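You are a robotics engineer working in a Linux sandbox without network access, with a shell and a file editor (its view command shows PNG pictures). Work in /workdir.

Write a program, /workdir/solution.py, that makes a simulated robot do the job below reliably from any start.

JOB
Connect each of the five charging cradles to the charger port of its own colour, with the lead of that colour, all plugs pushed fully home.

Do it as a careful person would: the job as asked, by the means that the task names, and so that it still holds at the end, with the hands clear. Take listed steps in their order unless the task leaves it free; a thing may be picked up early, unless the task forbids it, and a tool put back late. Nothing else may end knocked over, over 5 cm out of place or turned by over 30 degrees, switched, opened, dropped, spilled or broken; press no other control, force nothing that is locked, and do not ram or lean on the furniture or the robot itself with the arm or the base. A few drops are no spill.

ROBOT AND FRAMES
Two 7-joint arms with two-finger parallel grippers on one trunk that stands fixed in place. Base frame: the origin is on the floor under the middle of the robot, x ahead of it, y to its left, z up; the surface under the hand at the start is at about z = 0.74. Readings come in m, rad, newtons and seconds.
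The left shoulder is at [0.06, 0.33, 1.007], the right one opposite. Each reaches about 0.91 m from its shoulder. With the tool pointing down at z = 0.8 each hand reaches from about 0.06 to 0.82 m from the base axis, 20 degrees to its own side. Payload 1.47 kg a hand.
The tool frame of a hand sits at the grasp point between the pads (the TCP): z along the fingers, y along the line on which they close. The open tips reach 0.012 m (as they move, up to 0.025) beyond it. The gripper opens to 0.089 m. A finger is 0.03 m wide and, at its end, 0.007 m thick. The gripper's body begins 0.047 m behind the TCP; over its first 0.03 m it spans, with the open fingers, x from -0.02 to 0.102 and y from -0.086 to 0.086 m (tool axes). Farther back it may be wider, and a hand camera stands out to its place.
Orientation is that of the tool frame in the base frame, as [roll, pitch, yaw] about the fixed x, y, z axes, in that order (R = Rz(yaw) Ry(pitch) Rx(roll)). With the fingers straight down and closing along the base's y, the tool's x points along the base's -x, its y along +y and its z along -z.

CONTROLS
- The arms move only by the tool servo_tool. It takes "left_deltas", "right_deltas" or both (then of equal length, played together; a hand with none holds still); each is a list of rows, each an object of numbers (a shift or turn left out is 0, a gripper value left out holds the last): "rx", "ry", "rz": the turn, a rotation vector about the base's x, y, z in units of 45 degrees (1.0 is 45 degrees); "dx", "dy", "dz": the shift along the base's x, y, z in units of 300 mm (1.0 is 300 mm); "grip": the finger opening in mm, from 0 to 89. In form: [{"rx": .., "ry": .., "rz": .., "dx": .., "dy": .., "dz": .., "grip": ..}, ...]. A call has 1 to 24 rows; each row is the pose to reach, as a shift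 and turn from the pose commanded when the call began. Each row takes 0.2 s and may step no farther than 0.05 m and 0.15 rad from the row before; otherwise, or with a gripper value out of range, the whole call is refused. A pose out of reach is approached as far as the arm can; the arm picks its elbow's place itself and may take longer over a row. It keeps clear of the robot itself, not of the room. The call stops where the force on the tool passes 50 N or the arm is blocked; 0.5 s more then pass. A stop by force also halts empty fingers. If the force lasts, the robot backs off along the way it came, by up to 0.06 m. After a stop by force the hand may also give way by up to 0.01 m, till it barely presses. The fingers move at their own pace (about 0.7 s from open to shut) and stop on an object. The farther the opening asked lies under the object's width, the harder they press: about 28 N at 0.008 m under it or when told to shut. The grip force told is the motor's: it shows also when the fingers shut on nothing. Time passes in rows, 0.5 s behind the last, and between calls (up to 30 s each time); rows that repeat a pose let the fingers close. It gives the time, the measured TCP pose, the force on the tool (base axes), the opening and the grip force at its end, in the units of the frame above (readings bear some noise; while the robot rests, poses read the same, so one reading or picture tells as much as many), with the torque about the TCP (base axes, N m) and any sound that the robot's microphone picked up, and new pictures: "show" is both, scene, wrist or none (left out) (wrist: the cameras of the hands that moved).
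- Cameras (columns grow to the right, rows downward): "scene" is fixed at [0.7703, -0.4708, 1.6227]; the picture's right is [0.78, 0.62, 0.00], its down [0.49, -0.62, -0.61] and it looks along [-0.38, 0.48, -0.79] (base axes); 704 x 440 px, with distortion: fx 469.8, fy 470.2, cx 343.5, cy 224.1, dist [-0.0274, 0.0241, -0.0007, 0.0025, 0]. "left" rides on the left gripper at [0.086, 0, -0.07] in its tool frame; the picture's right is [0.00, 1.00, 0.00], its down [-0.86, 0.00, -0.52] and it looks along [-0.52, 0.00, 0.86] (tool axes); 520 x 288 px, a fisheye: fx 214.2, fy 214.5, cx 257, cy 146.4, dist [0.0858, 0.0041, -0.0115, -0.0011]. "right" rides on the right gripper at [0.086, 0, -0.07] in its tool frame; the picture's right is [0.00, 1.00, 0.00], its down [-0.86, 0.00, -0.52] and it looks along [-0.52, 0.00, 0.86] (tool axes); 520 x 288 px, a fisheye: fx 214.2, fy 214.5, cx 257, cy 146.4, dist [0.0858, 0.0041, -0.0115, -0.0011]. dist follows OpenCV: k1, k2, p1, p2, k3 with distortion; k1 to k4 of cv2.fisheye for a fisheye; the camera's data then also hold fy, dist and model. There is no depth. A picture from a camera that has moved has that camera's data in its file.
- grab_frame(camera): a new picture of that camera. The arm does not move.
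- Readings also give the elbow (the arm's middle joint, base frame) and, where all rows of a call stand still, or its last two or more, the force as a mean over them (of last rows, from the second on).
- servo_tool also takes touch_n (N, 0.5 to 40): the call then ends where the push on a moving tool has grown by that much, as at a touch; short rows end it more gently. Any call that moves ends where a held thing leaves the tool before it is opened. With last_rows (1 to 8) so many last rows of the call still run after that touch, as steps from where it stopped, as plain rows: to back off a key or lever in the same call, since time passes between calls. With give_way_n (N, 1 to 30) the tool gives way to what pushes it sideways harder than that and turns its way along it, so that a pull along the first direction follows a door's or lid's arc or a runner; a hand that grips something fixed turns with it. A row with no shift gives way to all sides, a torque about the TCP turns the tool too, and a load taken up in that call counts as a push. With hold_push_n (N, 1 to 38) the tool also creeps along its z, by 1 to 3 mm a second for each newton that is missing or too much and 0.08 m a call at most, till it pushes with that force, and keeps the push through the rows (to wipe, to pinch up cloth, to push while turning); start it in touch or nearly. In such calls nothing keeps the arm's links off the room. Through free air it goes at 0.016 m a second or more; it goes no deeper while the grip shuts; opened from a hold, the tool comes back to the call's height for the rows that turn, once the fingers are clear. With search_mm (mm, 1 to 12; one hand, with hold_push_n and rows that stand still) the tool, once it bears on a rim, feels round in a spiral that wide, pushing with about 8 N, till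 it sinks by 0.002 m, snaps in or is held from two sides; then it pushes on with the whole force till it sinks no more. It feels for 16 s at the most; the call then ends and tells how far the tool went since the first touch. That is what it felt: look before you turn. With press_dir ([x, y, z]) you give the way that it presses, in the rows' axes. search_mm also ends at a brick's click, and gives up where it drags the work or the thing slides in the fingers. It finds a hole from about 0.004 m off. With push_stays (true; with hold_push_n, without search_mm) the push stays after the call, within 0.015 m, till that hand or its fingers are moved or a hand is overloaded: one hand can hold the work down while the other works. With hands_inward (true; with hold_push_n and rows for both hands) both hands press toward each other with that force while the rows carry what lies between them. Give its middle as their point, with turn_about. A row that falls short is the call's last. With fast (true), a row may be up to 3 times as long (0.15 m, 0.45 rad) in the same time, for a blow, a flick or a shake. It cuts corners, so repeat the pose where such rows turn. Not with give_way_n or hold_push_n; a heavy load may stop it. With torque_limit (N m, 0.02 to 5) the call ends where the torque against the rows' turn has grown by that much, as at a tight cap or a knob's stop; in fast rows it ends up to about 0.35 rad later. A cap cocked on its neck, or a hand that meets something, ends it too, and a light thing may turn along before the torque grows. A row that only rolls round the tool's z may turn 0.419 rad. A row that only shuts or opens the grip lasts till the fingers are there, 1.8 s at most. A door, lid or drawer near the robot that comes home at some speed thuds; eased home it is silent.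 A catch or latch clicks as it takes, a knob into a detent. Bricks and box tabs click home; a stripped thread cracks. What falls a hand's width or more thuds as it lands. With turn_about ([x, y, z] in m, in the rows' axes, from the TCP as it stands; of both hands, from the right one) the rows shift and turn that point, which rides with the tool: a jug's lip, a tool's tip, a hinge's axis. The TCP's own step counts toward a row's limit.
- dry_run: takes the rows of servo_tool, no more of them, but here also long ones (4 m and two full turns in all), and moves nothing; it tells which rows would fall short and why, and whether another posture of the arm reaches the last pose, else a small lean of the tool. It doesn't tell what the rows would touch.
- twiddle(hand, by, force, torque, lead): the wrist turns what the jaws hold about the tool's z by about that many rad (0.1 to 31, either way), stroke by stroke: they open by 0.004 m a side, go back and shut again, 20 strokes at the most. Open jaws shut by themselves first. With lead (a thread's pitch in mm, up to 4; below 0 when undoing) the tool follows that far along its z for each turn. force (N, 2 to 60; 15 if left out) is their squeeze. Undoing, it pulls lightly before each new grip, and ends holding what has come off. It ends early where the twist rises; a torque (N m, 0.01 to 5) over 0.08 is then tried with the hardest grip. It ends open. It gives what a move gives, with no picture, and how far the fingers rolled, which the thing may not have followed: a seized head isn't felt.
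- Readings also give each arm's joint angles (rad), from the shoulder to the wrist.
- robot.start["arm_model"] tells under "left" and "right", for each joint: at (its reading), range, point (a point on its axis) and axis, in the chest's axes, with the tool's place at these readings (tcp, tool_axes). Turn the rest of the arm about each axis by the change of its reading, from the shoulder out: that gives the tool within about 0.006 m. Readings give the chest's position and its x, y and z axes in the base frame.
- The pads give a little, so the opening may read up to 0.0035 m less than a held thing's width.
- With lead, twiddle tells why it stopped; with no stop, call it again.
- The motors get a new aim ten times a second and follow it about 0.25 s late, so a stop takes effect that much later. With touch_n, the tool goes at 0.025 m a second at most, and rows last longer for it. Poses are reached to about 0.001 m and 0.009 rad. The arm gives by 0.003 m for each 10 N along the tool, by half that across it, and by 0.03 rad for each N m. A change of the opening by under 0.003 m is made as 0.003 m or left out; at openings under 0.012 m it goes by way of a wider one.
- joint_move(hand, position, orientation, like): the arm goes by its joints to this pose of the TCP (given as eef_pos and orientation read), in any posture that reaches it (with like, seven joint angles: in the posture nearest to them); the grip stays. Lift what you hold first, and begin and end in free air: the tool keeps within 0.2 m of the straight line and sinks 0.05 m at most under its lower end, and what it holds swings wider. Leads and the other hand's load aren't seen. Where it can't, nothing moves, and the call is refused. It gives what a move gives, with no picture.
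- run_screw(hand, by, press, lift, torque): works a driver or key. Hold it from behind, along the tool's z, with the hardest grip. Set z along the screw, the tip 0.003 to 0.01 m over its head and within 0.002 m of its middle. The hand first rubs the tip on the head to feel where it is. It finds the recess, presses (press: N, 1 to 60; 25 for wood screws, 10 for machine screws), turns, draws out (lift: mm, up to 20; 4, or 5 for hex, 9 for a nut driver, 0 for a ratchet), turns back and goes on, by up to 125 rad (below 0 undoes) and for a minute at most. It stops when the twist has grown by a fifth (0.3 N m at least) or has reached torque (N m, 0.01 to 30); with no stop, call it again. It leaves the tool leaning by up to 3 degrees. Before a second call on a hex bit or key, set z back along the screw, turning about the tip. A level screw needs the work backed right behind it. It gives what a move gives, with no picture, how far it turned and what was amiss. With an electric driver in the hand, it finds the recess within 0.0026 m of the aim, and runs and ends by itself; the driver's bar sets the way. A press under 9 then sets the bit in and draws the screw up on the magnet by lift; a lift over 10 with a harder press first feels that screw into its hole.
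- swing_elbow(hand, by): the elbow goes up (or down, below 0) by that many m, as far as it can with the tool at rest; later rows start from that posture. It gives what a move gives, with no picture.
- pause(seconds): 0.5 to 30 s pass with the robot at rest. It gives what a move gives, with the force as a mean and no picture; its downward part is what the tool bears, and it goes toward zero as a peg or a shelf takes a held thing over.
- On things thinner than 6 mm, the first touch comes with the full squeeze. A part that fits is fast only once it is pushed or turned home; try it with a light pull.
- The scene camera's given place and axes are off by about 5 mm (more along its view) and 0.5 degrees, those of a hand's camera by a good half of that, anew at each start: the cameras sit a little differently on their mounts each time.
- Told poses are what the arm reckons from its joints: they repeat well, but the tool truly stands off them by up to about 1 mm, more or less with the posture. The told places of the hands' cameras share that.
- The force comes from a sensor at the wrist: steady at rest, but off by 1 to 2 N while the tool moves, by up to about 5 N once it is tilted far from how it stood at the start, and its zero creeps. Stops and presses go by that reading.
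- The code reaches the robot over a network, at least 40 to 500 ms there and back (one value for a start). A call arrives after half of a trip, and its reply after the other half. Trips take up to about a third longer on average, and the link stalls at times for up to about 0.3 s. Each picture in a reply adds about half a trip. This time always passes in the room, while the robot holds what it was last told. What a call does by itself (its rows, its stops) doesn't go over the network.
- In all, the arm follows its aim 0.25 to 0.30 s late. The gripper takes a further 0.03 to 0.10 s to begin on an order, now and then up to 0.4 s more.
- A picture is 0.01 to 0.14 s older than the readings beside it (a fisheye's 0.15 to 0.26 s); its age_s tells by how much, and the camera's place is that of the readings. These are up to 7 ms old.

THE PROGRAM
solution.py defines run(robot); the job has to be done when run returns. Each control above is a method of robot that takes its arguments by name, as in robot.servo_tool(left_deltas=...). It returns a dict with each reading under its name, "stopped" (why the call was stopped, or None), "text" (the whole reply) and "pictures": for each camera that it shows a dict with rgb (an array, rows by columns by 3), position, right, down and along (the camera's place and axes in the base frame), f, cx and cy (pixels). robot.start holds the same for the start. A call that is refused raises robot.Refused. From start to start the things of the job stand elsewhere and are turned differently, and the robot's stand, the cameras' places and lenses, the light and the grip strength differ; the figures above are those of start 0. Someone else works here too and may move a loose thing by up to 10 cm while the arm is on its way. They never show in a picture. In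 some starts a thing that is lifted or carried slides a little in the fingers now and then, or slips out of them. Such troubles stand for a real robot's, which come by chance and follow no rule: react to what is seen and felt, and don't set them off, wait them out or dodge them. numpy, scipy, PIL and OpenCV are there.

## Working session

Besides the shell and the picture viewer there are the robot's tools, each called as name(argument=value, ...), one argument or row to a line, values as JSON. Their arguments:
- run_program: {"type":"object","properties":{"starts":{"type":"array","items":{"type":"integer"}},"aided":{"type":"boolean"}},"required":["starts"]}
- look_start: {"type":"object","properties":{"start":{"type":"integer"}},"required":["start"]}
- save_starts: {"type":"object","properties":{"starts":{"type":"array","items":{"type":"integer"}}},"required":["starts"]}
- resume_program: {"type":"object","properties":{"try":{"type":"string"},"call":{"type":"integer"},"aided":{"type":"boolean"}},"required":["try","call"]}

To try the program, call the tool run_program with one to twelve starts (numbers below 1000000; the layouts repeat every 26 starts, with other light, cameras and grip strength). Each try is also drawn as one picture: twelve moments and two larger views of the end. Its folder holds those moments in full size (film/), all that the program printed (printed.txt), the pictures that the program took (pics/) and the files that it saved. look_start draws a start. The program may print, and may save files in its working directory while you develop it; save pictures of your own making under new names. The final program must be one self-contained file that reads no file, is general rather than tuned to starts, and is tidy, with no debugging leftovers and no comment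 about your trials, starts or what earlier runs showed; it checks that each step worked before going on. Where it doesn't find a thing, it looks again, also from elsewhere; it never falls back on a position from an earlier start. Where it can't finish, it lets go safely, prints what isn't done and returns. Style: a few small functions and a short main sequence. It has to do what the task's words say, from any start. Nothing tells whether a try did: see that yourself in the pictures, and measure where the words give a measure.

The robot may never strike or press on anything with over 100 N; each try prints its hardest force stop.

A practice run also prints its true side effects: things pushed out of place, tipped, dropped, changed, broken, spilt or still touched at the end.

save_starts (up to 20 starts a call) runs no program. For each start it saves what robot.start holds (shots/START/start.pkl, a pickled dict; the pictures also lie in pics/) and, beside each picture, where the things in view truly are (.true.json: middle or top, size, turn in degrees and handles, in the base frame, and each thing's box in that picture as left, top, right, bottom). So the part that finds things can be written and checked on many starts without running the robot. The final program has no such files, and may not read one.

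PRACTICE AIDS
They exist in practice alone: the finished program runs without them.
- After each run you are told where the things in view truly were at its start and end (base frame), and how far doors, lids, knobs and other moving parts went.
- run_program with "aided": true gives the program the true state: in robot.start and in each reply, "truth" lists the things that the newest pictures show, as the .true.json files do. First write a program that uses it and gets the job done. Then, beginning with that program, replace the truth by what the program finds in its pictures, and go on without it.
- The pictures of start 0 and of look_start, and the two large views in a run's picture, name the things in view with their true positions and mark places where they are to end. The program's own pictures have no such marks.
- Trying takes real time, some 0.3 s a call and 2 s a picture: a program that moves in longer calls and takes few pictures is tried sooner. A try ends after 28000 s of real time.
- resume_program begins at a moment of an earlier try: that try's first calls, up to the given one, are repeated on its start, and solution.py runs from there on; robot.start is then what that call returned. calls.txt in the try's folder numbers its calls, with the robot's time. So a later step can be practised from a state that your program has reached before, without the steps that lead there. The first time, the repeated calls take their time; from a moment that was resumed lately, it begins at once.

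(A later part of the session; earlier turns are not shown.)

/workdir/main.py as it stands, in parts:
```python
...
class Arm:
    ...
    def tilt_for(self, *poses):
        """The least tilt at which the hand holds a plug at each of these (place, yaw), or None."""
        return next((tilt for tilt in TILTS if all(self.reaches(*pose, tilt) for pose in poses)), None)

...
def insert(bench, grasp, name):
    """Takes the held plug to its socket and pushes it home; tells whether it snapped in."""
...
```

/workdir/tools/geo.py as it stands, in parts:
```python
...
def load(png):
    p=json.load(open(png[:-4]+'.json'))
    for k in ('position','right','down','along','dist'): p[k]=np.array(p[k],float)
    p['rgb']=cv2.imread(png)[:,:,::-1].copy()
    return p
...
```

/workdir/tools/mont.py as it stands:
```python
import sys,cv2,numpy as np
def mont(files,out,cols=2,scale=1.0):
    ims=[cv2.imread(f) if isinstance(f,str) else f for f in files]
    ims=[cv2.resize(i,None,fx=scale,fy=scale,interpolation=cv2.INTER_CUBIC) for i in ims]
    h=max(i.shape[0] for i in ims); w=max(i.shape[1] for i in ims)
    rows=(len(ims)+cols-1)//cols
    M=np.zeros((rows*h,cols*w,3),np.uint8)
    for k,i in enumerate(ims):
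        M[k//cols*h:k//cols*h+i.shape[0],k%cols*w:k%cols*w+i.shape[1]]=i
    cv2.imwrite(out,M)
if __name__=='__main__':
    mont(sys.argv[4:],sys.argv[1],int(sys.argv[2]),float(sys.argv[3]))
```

```bash
cd /workdir && cat tools/dev.py build.sh tools/lg.sh tools/sh.py; ls runs shots tools
```

```text
# ================================================================ DEV ONLY
import time as _time
_S = dict(truth=[], clock=0, t0=_time.time(), n=0, calls=0)
np.set_printoptions(suppress=True, linewidth=250, legacy="1.25")
_lines = []


def show(p):
    return "(%.4f %.4f %.0fd q%.2f)" % (*p.place[:2], np.degrees(p.yaw), p.quality)


def _true_plugs(colour=None):
    out = []
    for t in _S["truth"] or []:
        if t["name"].endswith("plug") and (colour is None or t["name"].startswith(colour)):
            y = np.radians(t["yaw"] + 90)
            out.append((np.array(t["centre"]) + 0.013 * heading(y), y, t["tilt"], t["name"]))
    return out


def log(*words, quiet=False, truth=None, held=None, picture=False):
    words = list(words)
    if held is not None and _S["aided"]:
        arm = held.arm
        _S["robot"].grab_frame(camera=arm.name)
        exp = arm.position - tool_place(np.zeros(3), arm.yaw, arm.tilt)
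        ps = _true_plugs()
        if ps:
            p = min(ps, key=lambda p: distance(p[0], exp))
            words += ["| INHAND", (1000 * (p[0] - exp) @ about_z(arm.yaw)).round(1), "dyaw %.0f tilt %.0f" % (np.degrees(wrap(p[1] - arm.yaw)), p[2]), p[0].round(4)]
    if truth and _S["aided"]:
        words += ["| TRUE"] + ["(%.4f %.4f %.3f %.0fd t%.0f)" % (*p[0], np.degrees(wrap(p[1])), p[2]) for p in _true_plugs(truth)]
    line = "%6.1f #%d %s" % (_S["clock"], _S["calls"], " ".join(map(str, words)))
    with open("log.txt", "a") as f:
        f.write(line + "\n")


class _Spy:
    def __init__(self, robot):
        self._r, self.start, self.Refused = robot, robot.start, robot.Refused

    def __getattr__(self, name):
        def call(**kw):
            r = getattr(self._r, name)(**kw)
            _S["calls"] += 1
            _S["clock"] = r.get("clock", _S["clock"])
            if r.get("truth") is not None:
                _S["truth"] = r["truth"]
            if r.get("stopped") and not ("touch_n" in kw and kw["touch_n"] == 2.5):
                log("  STOP", r["stopped"])
            for l in r["text"].split("\n"):
                if l.startswith("heard") and "snap" not in l:
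                    log("  ", l)
            return r
        return call


_look = Arm.look
def _spy_look(self):
    import pickle, os
    shot = self.photograph()
    pickle.dump((self.name, self.camera.place, self.camera.axes, tuple(shot[:3]) + (np.uint8(shot.rgb),), _S["truth"]), open("shot%04d.pkl" % _S["calls"], "wb"))
    return View(self.camera, shot)
Arm.look = _spy_look

_run = run
def run(robot):
    import pickle, traceback
    spy = _Spy(robot)
    _S.update(robot=spy, aided="truth" in robot.start)
    pickle.dump(robot.start, open("start.pkl", "wb"))
    try:
        _run(spy)
    except Exception:
        log(traceback.format_exc())
        print(traceback.format_exc())
    print("clock %.0f wall %.0f calls %d" % (_S["clock"], _time.time() - _S["t0"], _S["calls"]))
#!/bin/bash
cd /workdir; cat main.py tools/dev.py > solution.py; python -c "import solution"
#!/bin/bash
# lg.sh run from to [width]
awk -v a=$2 -v b=$3 '{n=substr($2,2)+0; if(n>=a&&n<=b)print}' /workdir/runs/$1/log.txt | grep -v -E ' (face|hole|sockets|mount) ' | sed -e 's/: the force on the tool changed.*/ touch/' -e 's/\[(.*)\] F/F/' | cut -c1-${4:-190}
import sys,pickle,glob; sys.path.insert(0,'/workdir'); sys.path.insert(0,'/workdir/tools')
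import main as m, numpy as np, cv2
from mont import mont
m.log=lambda *a,**k:None
np.set_printoptions(suppress=True,linewidth=200,legacy='1.25')
class Fake: pass
_c={}
def view(run,n):
    run=glob.glob(f'/workdir/runs/{run}')[0]
    if run not in _c:
        rb=Fake(); rb.start=pickle.load(open(run+'/start.pkl','rb')); _c[run]={h:m.Arm(rb,h).camera for h in ('left','right')}
    name,pl,ax,sh,tr=pickle.load(open(f'{run}/shot{n:04d}.pkl','rb'))
    cam=_c[run][name]; cam.place,cam.axes=pl,ax
    v=m.View(cam,m.Shot(*sh[:3],np.float32(sh[3]))); v.truth=tr; v.name=name; v.shot=sh; return v
def shots(run): return sorted(int(f[-8:-4]) for f in glob.glob(f'/workdir/runs/{run}/shot*.pkl'))
def rgb(v,n=''):
    i=v.rgb[:,:,::-1].astype(np.uint8).copy(); cv2.putText(i,f'{n} {v.name[0]}',(5,280),0,0.6,(255,255,255),2); return i
def maps(v): return np.clip(np.stack([v.colours[c] for c in m.COLOURS],-1)@np.array([[0,0,255],[0,255,0],[255,60,0],[0,255,255],[255,255,255.]]),0,255).astype(np.uint8)
if __name__=='__main__':
    run=sys.argv[1]; mode=sys.argv[2]; S=shots(run); o=[]
    for a in sys.argv[3:]:
        n=min(S,key=lambda s:abs(s-int(a))); v=view(run,n); o.append(rgb(v,n))
        if 'm' in mode: o.append(maps(v))
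    mont(o,'/workdir/v/a.png',int(mode[0]),{'2':1.5,'3':1.15,'4':0.9}[mode[0]])
runs:
003_start0
004_start0
005_start0
006_start0
007_start0
007_start1
007_start2
007_start3
007_start4
007_start5
007_start6
007_start7
007_start8
008_start0
009_start0
009_start2
010_start2
011_start2

shots:
0
1
10
11
12
13
14
15
16
17
18
19
2
20
21
22
23
24
25
3
4
5
6
7
8
9

tools:
__pycache__
colstat.py
dev.py
fing.py
geo.py
lg.sh
lib.py
mont.py
mounts.pkl
sh.py
t1.py
t2.py
t3.py
t4.py
t5.py
vis0.py
```

View /workdir/start0/pics/000_scene.png

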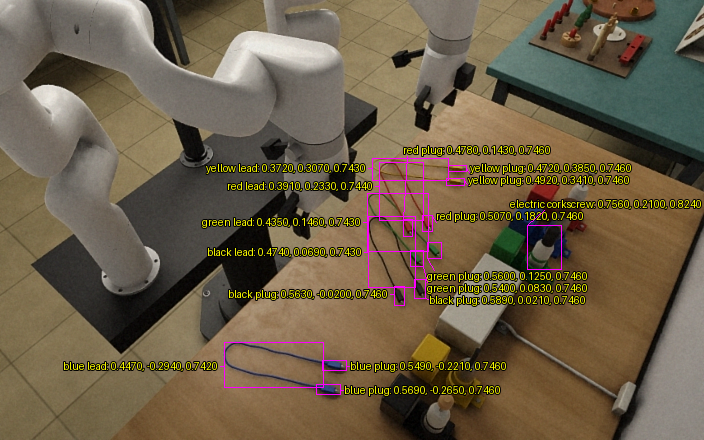

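```bash
cd /workdir && ls runs/009_start0 | grep -v shot | head; ls runs/009_start0/film | head -20; cat tools/mont.py; sed -n 1,40p tools/t1.py; python - <<'E'
import json
t=json.load(open('/workdir/shots/0/pics/000_scene.true.json'))
print(type(t)); 
for x in (t if isinstance(t,list) else t['things'])[:40]: print(x if 'plug' in x['name'] and 'red' in x['name'] else x['name'])
E
```

```text
calls.txt
film
film.png
log.txt
pics
printed.txt
solution.py
start.pkl
00_0s.png
01_50s.png
02_121s.png
03_188s.png
04_364s.png
05_556s.png
06_764s.png
07_956s.png
08_1310s.png
09_1615s.png
10_2094s.png
11_2288s.png
import sys,cv2,numpy as np
def mont(files,out,cols=2,scale=1.0):
    ims=[cv2.imread(f) if isinstance(f,str) else f for f in files]
    ims=[cv2.resize(i,None,fx=scale,fy=scale,interpolation=cv2.INTER_CUBIC) for i in ims]
    h=max(i.shape[0] for i in ims); w=max(i.shape[1] for i in ims)
    rows=(len(ims)+cols-1)//cols
    M=np.zeros((rows*h,cols*w,3),np.uint8)
    for k,i in enumerate(ims):
        M[k//cols*h:k//cols*h+i.shape[0],k%cols*w:k%cols*w+i.shape[1]]=i
    cv2.imwrite(out,M)
if __name__=='__main__':
    mont(sys.argv[4:],sys.argv[1],int(sys.argv[2]),float(sys.argv[3]))
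import sys; sys.path.insert(0,'tools')
from vis0 import *
import pickle,time
from mont import mont
ROW={0:(.663,.05),1:(.613,0),2:(.713,.05),3:(.663,.05),4:(.613,-.05),5:(.663,.05),6:(.663,.1),7:(.713,-.1),8:(.713,0)}
OFF={('black','cradle'):-.255,('yellow','cradle'):-.16,('green','cradle'):.16,('blue','cradle'):.255,('red','cradle'):.35,('green','port'):-.072,('blue','port'):-.036,('black','port'):0,('red','port'):.036,('yellow','port'):.072}
def told(p): return View(p,p['position'],np.array([p['right'],p['down'],p['along']]))
if __name__=='__main__':
  o=[]
  for s in range(9):
    S=pickle.load(open(f'runs/007_start{s}/survey.pkl','rb'))
    V=[told(r['pictures'][h]) for r in S[:2] for h in ('left','right')]
    t=time.time(); B=rough_sockets(V)
    print(s,round(time.time()-t,1),' '.join(f"{k[0][:3]}{k[1][0]} {B[k][0]:.2f} {1000*(B[k][1]-ROW[s][0]):+.0f} {1000*(B[k][2]-ROW[s][1]-OFF[k]):+.0f} |" for k in OFF))
    if s in (0,6,7):
        for v in V[:2]:
            m=np.stack([v.colours[c] for c in COLOURS],-1)@np.array([[0,0,255],[0,255,0],[255,0,0],[0,255,255],[255,255,255.]]); o+=[v.rgb[:,:,::-1].astype(np.uint8),np.clip(m,0,255).astype(np.uint8)]
  mont(o,'v/a.png',4,0.9)
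<class 'dict'>
red lead
{'name': 'red plug', 'centre': [0.507, 0.182, 0.746], 'size': [0.012, 0.012, 0.046], 'yaw': -125.0, 'tilt': 90, 'foot_top_z': [0.74, 0.752], 'box': [422, 215, 432, 231]}
{'name': 'red plug', 'centre': [0.478, 0.143, 0.746], 'size': [0.012, 0.012, 0.046], 'yaw': -124.0, 'tilt': 88, 'foot_top_z': [0.74, 0.753], 'box': [403, 219, 412, 236]}
blue lead
blue plug
blue plug
green lead
green plug
green plug
yellow lead
yellow plug
yellow plug
black lead
black plug
black plug
electric corkscrew
```

```bash
cd /workdir && cut -c1-220 runs/011_start2/log.txt 2>/dev/null | head -8; cut -c1-260 runs/011_start2/printed.txt | head -14; python - <<'E'
import json,glob,numpy as np,sys
sys.path.insert(0,'/workdir')
import main as m, pickle
class F: pass
rb=F(); rb.start=pickle.load(open('/workdir/runs/009_start0/start.pkl','rb'))
a=m.Arm(rb,'left')
for face in (.613,.663,.713):
    print(face,[(y,None if (t:=a.tilt_for((np.array([face,y,.776]),0))) is None else int(round(np.degrees(t)))) for y in np.round(np.arange(-.3,.5,.05),2).tolist()])
E
```

```text
right [ 0.49 -0.12  0.95] 0 True
left [0.42 0.45 0.96] 0 True
right [ 0.49 -0.12  0.95] 0 True
right [0.5   0.149 0.83 ] -93 True
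right [ 0.49 -0.12  0.95] 0 True
right [0.47 0.1  0.84] -76 True
right [ 0.49 -0.12  0.95] 0 True
right [0.47 0.1  0.84] 0 True
0.613 [(-0.3, None), (-0.25, None), (-0.2, None), (-0.15, 12), (-0.1, 0), (-0.05, 0), (-0.0, 0), (0.05, 0), (0.1, 0), (0.15, 0), (0.2, 0), (0.25, 0), (0.3, 0), (0.35, 0), (0.4, 0), (0.45, 0)]
0.663 [(-0.3, None), (-0.25, None), (-0.2, None), (-0.15, None), (-0.1, 12), (-0.05, 6), (-0.0, 0), (0.05, 0), (0.1, 0), (0.15, 0), (0.2, 0), (0.25, 0), (0.3, 0), (0.35, 0), (0.4, 0), (0.45, 0)]
0.713 [(-0.3, None), (-0.25, None), (-0.2, None), (-0.15, None), (-0.1, None), (-0.05, 17), (-0.0, 12), (0.05, 6), (0.1, 0), (0.15, 0), (0.2, 0), (0.25, 0), (0.3, 0), (0.35, 0), (0.4, 0), (0.45, 0)]
```

```bash
cd /workdir && python - <<'E'
import json,glob,numpy as np
for s in range(26):
    P={}
    for f in glob.glob(f'/workdir/shots/{s}/pics/*.true.json'):
        t=json.load(open(f)); 
        for x in t['things']:
            if x['name'].endswith('plug'): P[(x['name'][:3],tuple(x['centre']))]=x['yaw']+90
    K=sorted(P,key=lambda k:k[1][1])
    d=min(np.hypot(a[1][0]-b[1][0],a[1][1]-b[1][1]) for a in K for b in K if a!=b)
    print(s,'dmin %.0f'%(1000*d),' '.join('%s%.0f,%.0f/%.0f'%(k[0][0] if k[0]!='bla' else 'k',100*k[1][0],100*k[1][1],(P[k]+180)%360-180) for k in K))
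E
```

```text
0 dmin 47 b57,-26/25 b55,-22/25 k56,-2/-33 k59,2/-32 g54,8/-22 g56,12/-19 r48,14/-34 r51,18/-35 y49,34/25 y47,38/28
1 dmin 48 b47,-28/15 b46,-24/15 k46,-15/-1 k46,-10/-1 g54,-5/25 g52,-1/25 r45,1/-4 r45,6/-4 y57,22/23 y55,26/23
2 dmin 41 b64,-30/25 b62,-26/25 k58,-12/-28 k62,-8/-32 g60,3/9 g61,7/11 r67,18/0 r67,22/0 y61,37/-1 y61,42/-1
3 dmin 43 b49,-26/1 b49,-22/-13 k62,-18/24 k59,-14/15 g55,3/9 g55,8/9 r61,15/8 r61,20/8 y49,27/-26 y51,31/-26
4 dmin 48 b61,-45/-26 b63,-41/-26 k44,-16/27 k42,-12/27 g51,-11/-34 g54,-7/-34 r52,2/-25 r54,6/-25 y51,23/14 y50,27/14
5 dmin 46 b55,-32/17 b54,-28/17 k61,-17/14 k60,-12/14 g62,12/11 g61,16/11 r53,20/-22 r55,24/-31 y56,31/15 y57,36/15
6 dmin 48 b63,-29/-33 b66,-24/-33 k55,-9/-30 k57,-5/-30 g57,3/-15 g59,7/-15 r54,21/-4 r55,26/-4 y47,33/-11 y48,38/-11
7 dmin 38 b62,-37/-15 b63,-32/-15 k63,-28/-7 k64,-23/-7 g61,-18/-34 g63,-14/-34 r64,0/-13 r65,5/-13 y51,15/4 y50,20/4
8 dmin 48 b61,-33/-33 b64,-29/-33 k60,-9/37 k57,-5/37 g61,1/-18 g62,6/-18 r59,12/-13 r60,17/-17 y55,27/39 y52,30/39
9 dmin 48 b64,-30/-5 b65,-26/-5 k63,-12/8 k62,-8/8 g62,1/-31 g65,5/-31 r62,20/18 r60,25/22 y66,42/6 y65,47/6
10 dmin 48 b49,-34/17 b48,-29/17 k52,-14/0 k52,-9/0 g59,-8/-23 g61,-3/-21 r57,6/15 r59,11/7 y53,27/-21 y55,31/-21
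11 dmin 47 b64,-48/32 b61,-44/32 k51,-24/15 k50,-20/15 g53,-13/-15 g54,-8/-15 r54,6/-7 r54,11/-7 y62,16/-10 y62,20/-10
12 dmin 36 b54,-30/-28 b57,-26/-27 k45,-13/28 k47,-10/16 g50,6/-16 g52,10/-26 r55,14/3 r53,19/-7 y57,34/35 y54,38/35
13 dmin 29 b47,-16/7 b46,-11/7 k57,-9/15 k56,-4/15 g57,11/-10 g58,15/-10 r60,24/-7 r61,29/-4 y53,36/17 y54,39/18
14 dmin 41 b56,-33/17 b55,-28/17 k58,-17/-16 k59,-12/-8 g57,0/26 g56,4/29 r57,15/30 r54,19/30 y62,30/15 y61,34/15
15 dmin 41 b49,-34/20 b48,-30/20 k54,-15/-22 k55,-11/-22 g53,6/-17 g55,10/-21 r46,10/-16 r48,14/-20 y54,33/8 y54,38/8
16 dmin 48 b48,-32/-33 b50,-28/-33 k53,-17/-20 k55,-13/-24 g56,-3/28 g54,1/24 r55,9/-30 r57,14/-30 y57,27/8 y56,32/8
17 dmin 48 b59,-42/-38 b62,-38/-38 k53,-14/5 k53,-9/5 g61,-8/-7 g62,-3/-7 r53,8/-30 r55,13/-30 y54,27/14 y53,32/15
18 dmin 48 b60,-33/11 b60,-28/12 k57,-22/-20 k59,-17/-20 g57,-10/-10 g58,-6/-10 r60,15/32 r58,19/32 y50,30/24 y48,34/24
19 dmin 48 b55,-28/-17 b56,-24/-17 k53,-14/-18 k54,-10/-18 g61,0/10 g60,5/10 r56,22/11 r55,26/11 y58,40/-10 y59,45/-10
20 dmin 48 b68,-41/-9 b69,-36/-9 k59,-24/24 k57,-20/24 g60,-6/-25 g62,-1/-25 r63,5/-36 r65,9/-36 y56,19/-13 y57,24/-10
21 dmin 40 b47,-30/-31 b50,-26/-31 k54,-13/-21 k54,-9/-17 g52,-4/8 g52,1/9 r49,20/-13 r50,25/-13 y51,32/-7 y51,37/-7
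22 dmin 39 b62,-31/33 b60,-27/33 k60,-16/-9 k61,-11/-9 g59,10/10 g58,14/10 r53,19/-3 r52,23/-10 y60,33/28 y58,37/29
23 dmin 40 b53,-29/20 b51,-24/20 k55,-20/-33 k57,-16/-33 g55,6/-15 g57,11/-13 r55,17/6 r55,21/10 y51,30/-12 y52,34/-12
24 dmin 46 b62,-40/-2 b62,-35/-2 k55,-12/-5 k56,-8/1 g57,-2/13 g56,2/18 r57,11/-7 r60,16/-6 y62,21/29 y59,25/23
25 dmin 48 b50,-35/-3 k57,-30/-9 b50,-30/-3 k58,-26/-9 g58,-9/12 g57,-4/12 r59,4/24 r57,9/25 y55,24/-28 y57,28/-28
```

```bash
cd /workdir && tail -25 runs/011_start2/solution.py | cut -c1-200; grep -h -i -E "short|reach|end" runs/011_start2/printed.txt runs/010_start2/printed.txt | cut -c1-300 | head -8; head -5 runs/011_start2/calls.txt | cut -c1-250
```

```text
from scipy.spatial.transform import Rotation
m.log=lambda *a,**k:None
np.set_printoptions(suppress=True,linewidth=200,legacy='1.25',precision=3)
class Spy:
    def __init__(s,r): s.r=r; s.start=r.start
    def __getattr__(s,n):
        def c(**k):
            s.last=getattr(s.r,n)(**k); return s.last
        return c
def run(robot):
    robot=Spy(robot); f=open('log.txt','w')
    L,R=m.Arm(robot,'left'),m.Arm(robot,'right')
    def go(a,p,yaw,tilt=0):
        p=np.array(p)*[1,a.side,1]; yaw=np.radians(yaw*a.side)
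        d=p-a.position; w=Rotation.from_matrix(m.tool_rotation(yaw,tilt)@a.rotation.T).as_rotvec()
        dry=robot.dry_run(**{a.name+'_deltas':[dict(zip(('dx','dy','dz','rx','ry','rz'),map(float,[*d/0.3,*w/(np.pi/4)])))]})['text']
        ok=a.go(p,yaw,tilt,grip=0.024); r=robot.last
        print(a.name,p,round(np.degrees(yaw)),ok,*(() if ok else (a.position,round(np.degrees(a.yaw)),r[a.name+'_elbow'],r[a.name+'_joint angles'],dry,[l for l in r['text'].split('\n') if not l.starts
    for a,o in ((R,L),(L,R)):
      for park in ((0.42,0.45,0.96),(0.40,0.55,1.0)):
        go(a,(0.49,0.12,0.95),0)
        go(o,park,0,0.2)
        for p,yaw in (((0.5,-0.149,0.83),93),((0.47,-0.1,0.84),76),((0.47,-0.1,0.84),0),((0.45,-0.2,0.84),-40),((0.45,-0.2,0.84),30),((0.55,-0.15,0.84),0),((0.55,-0.1,0.84),90),((0.42,0,0.84),120)):
            go(a,(0.49,0.12,0.95),0); go(a,p,yaw)
      go(a,(0.49,0.3,0.95),0)
1 0.2 s dry_run
2 1.7 s servo_tool
3 2.0 s dry_run
4 4.3 s servo_tool
5 4.6 s dry_run
```

```bash
cd /workdir && ls runs/011_start2; grep -h "False" runs/011_start2/*.txt | cut -c1-700 | head -3
```

```text
calls.txt
film
film.png
log.txt
pics
printed.txt
solution.py
left [ 0.5   -0.149  0.83 ] 93 False [ 0.499 -0.097  0.853] 75 [0.3451, 0.3, 1.0878] [3.063, -1.278, -1.637, 1.466, -1.267, 1.536, -0.456] left hand would fall short: row 1 (row 1: joint 1 at its end (1 is at the shoulder); short by 0.056 m and 0.297 rad; another posture of the arm reaches the last pose) ['left hand out of reach, approached as far as the arm can: row 11 (row 11: joint 1 at its end (1 is at the shoulder); short by 0.012 m and 0.07 rad)', "left joints allow a turn about the tool's z of: [2.618, -3.491]"]
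left [ 0.45 -0.2   0.84] -40 False [ 0.462 -0.106  0.871] -29 [0.34, 0.3021, 1.1049] [3.054, -1.222, -1.62, 1.557, -1.222, 1.527, -2.187] left hand would fall short: row 1 (row 1: joint 1 at its end (1 is at the shoulder); short by 0.098 m and 0.209 rad; another posture of the arm reaches the last pose) ['left hand out of reach, approached as far as the arm can: row 6 (row 6: joint 1 at its end (1 is at the shoulder); short by 0.012 m and 0.017 rad)', "left joints allow a turn about the tool's z of: [0.873, -5.236]"]
left [ 0.45 -0.2   0.84] 30 False [ 0.461 -0.108  0.872] 21 [0.3399, 0.2999, 1.1051] [3.061, -1.223, -1.616, 1.546, -1.22, 1.536, -1.318] left hand would fall short: row 1 (row 1: joint 1 at its end (1 is at the shoulder); short by 0.1 m and 0.14 rad; another posture of the arm reaches the last pose) ['left hand out of reach, approached as far as the arm can: row 6 (row 6: joint 1 at its end (1 is at the shoulder); short by 0.015 m and 0.017 rad)', "left joints allow a turn about the tool's z of: [1.745, -4.363]"]
```

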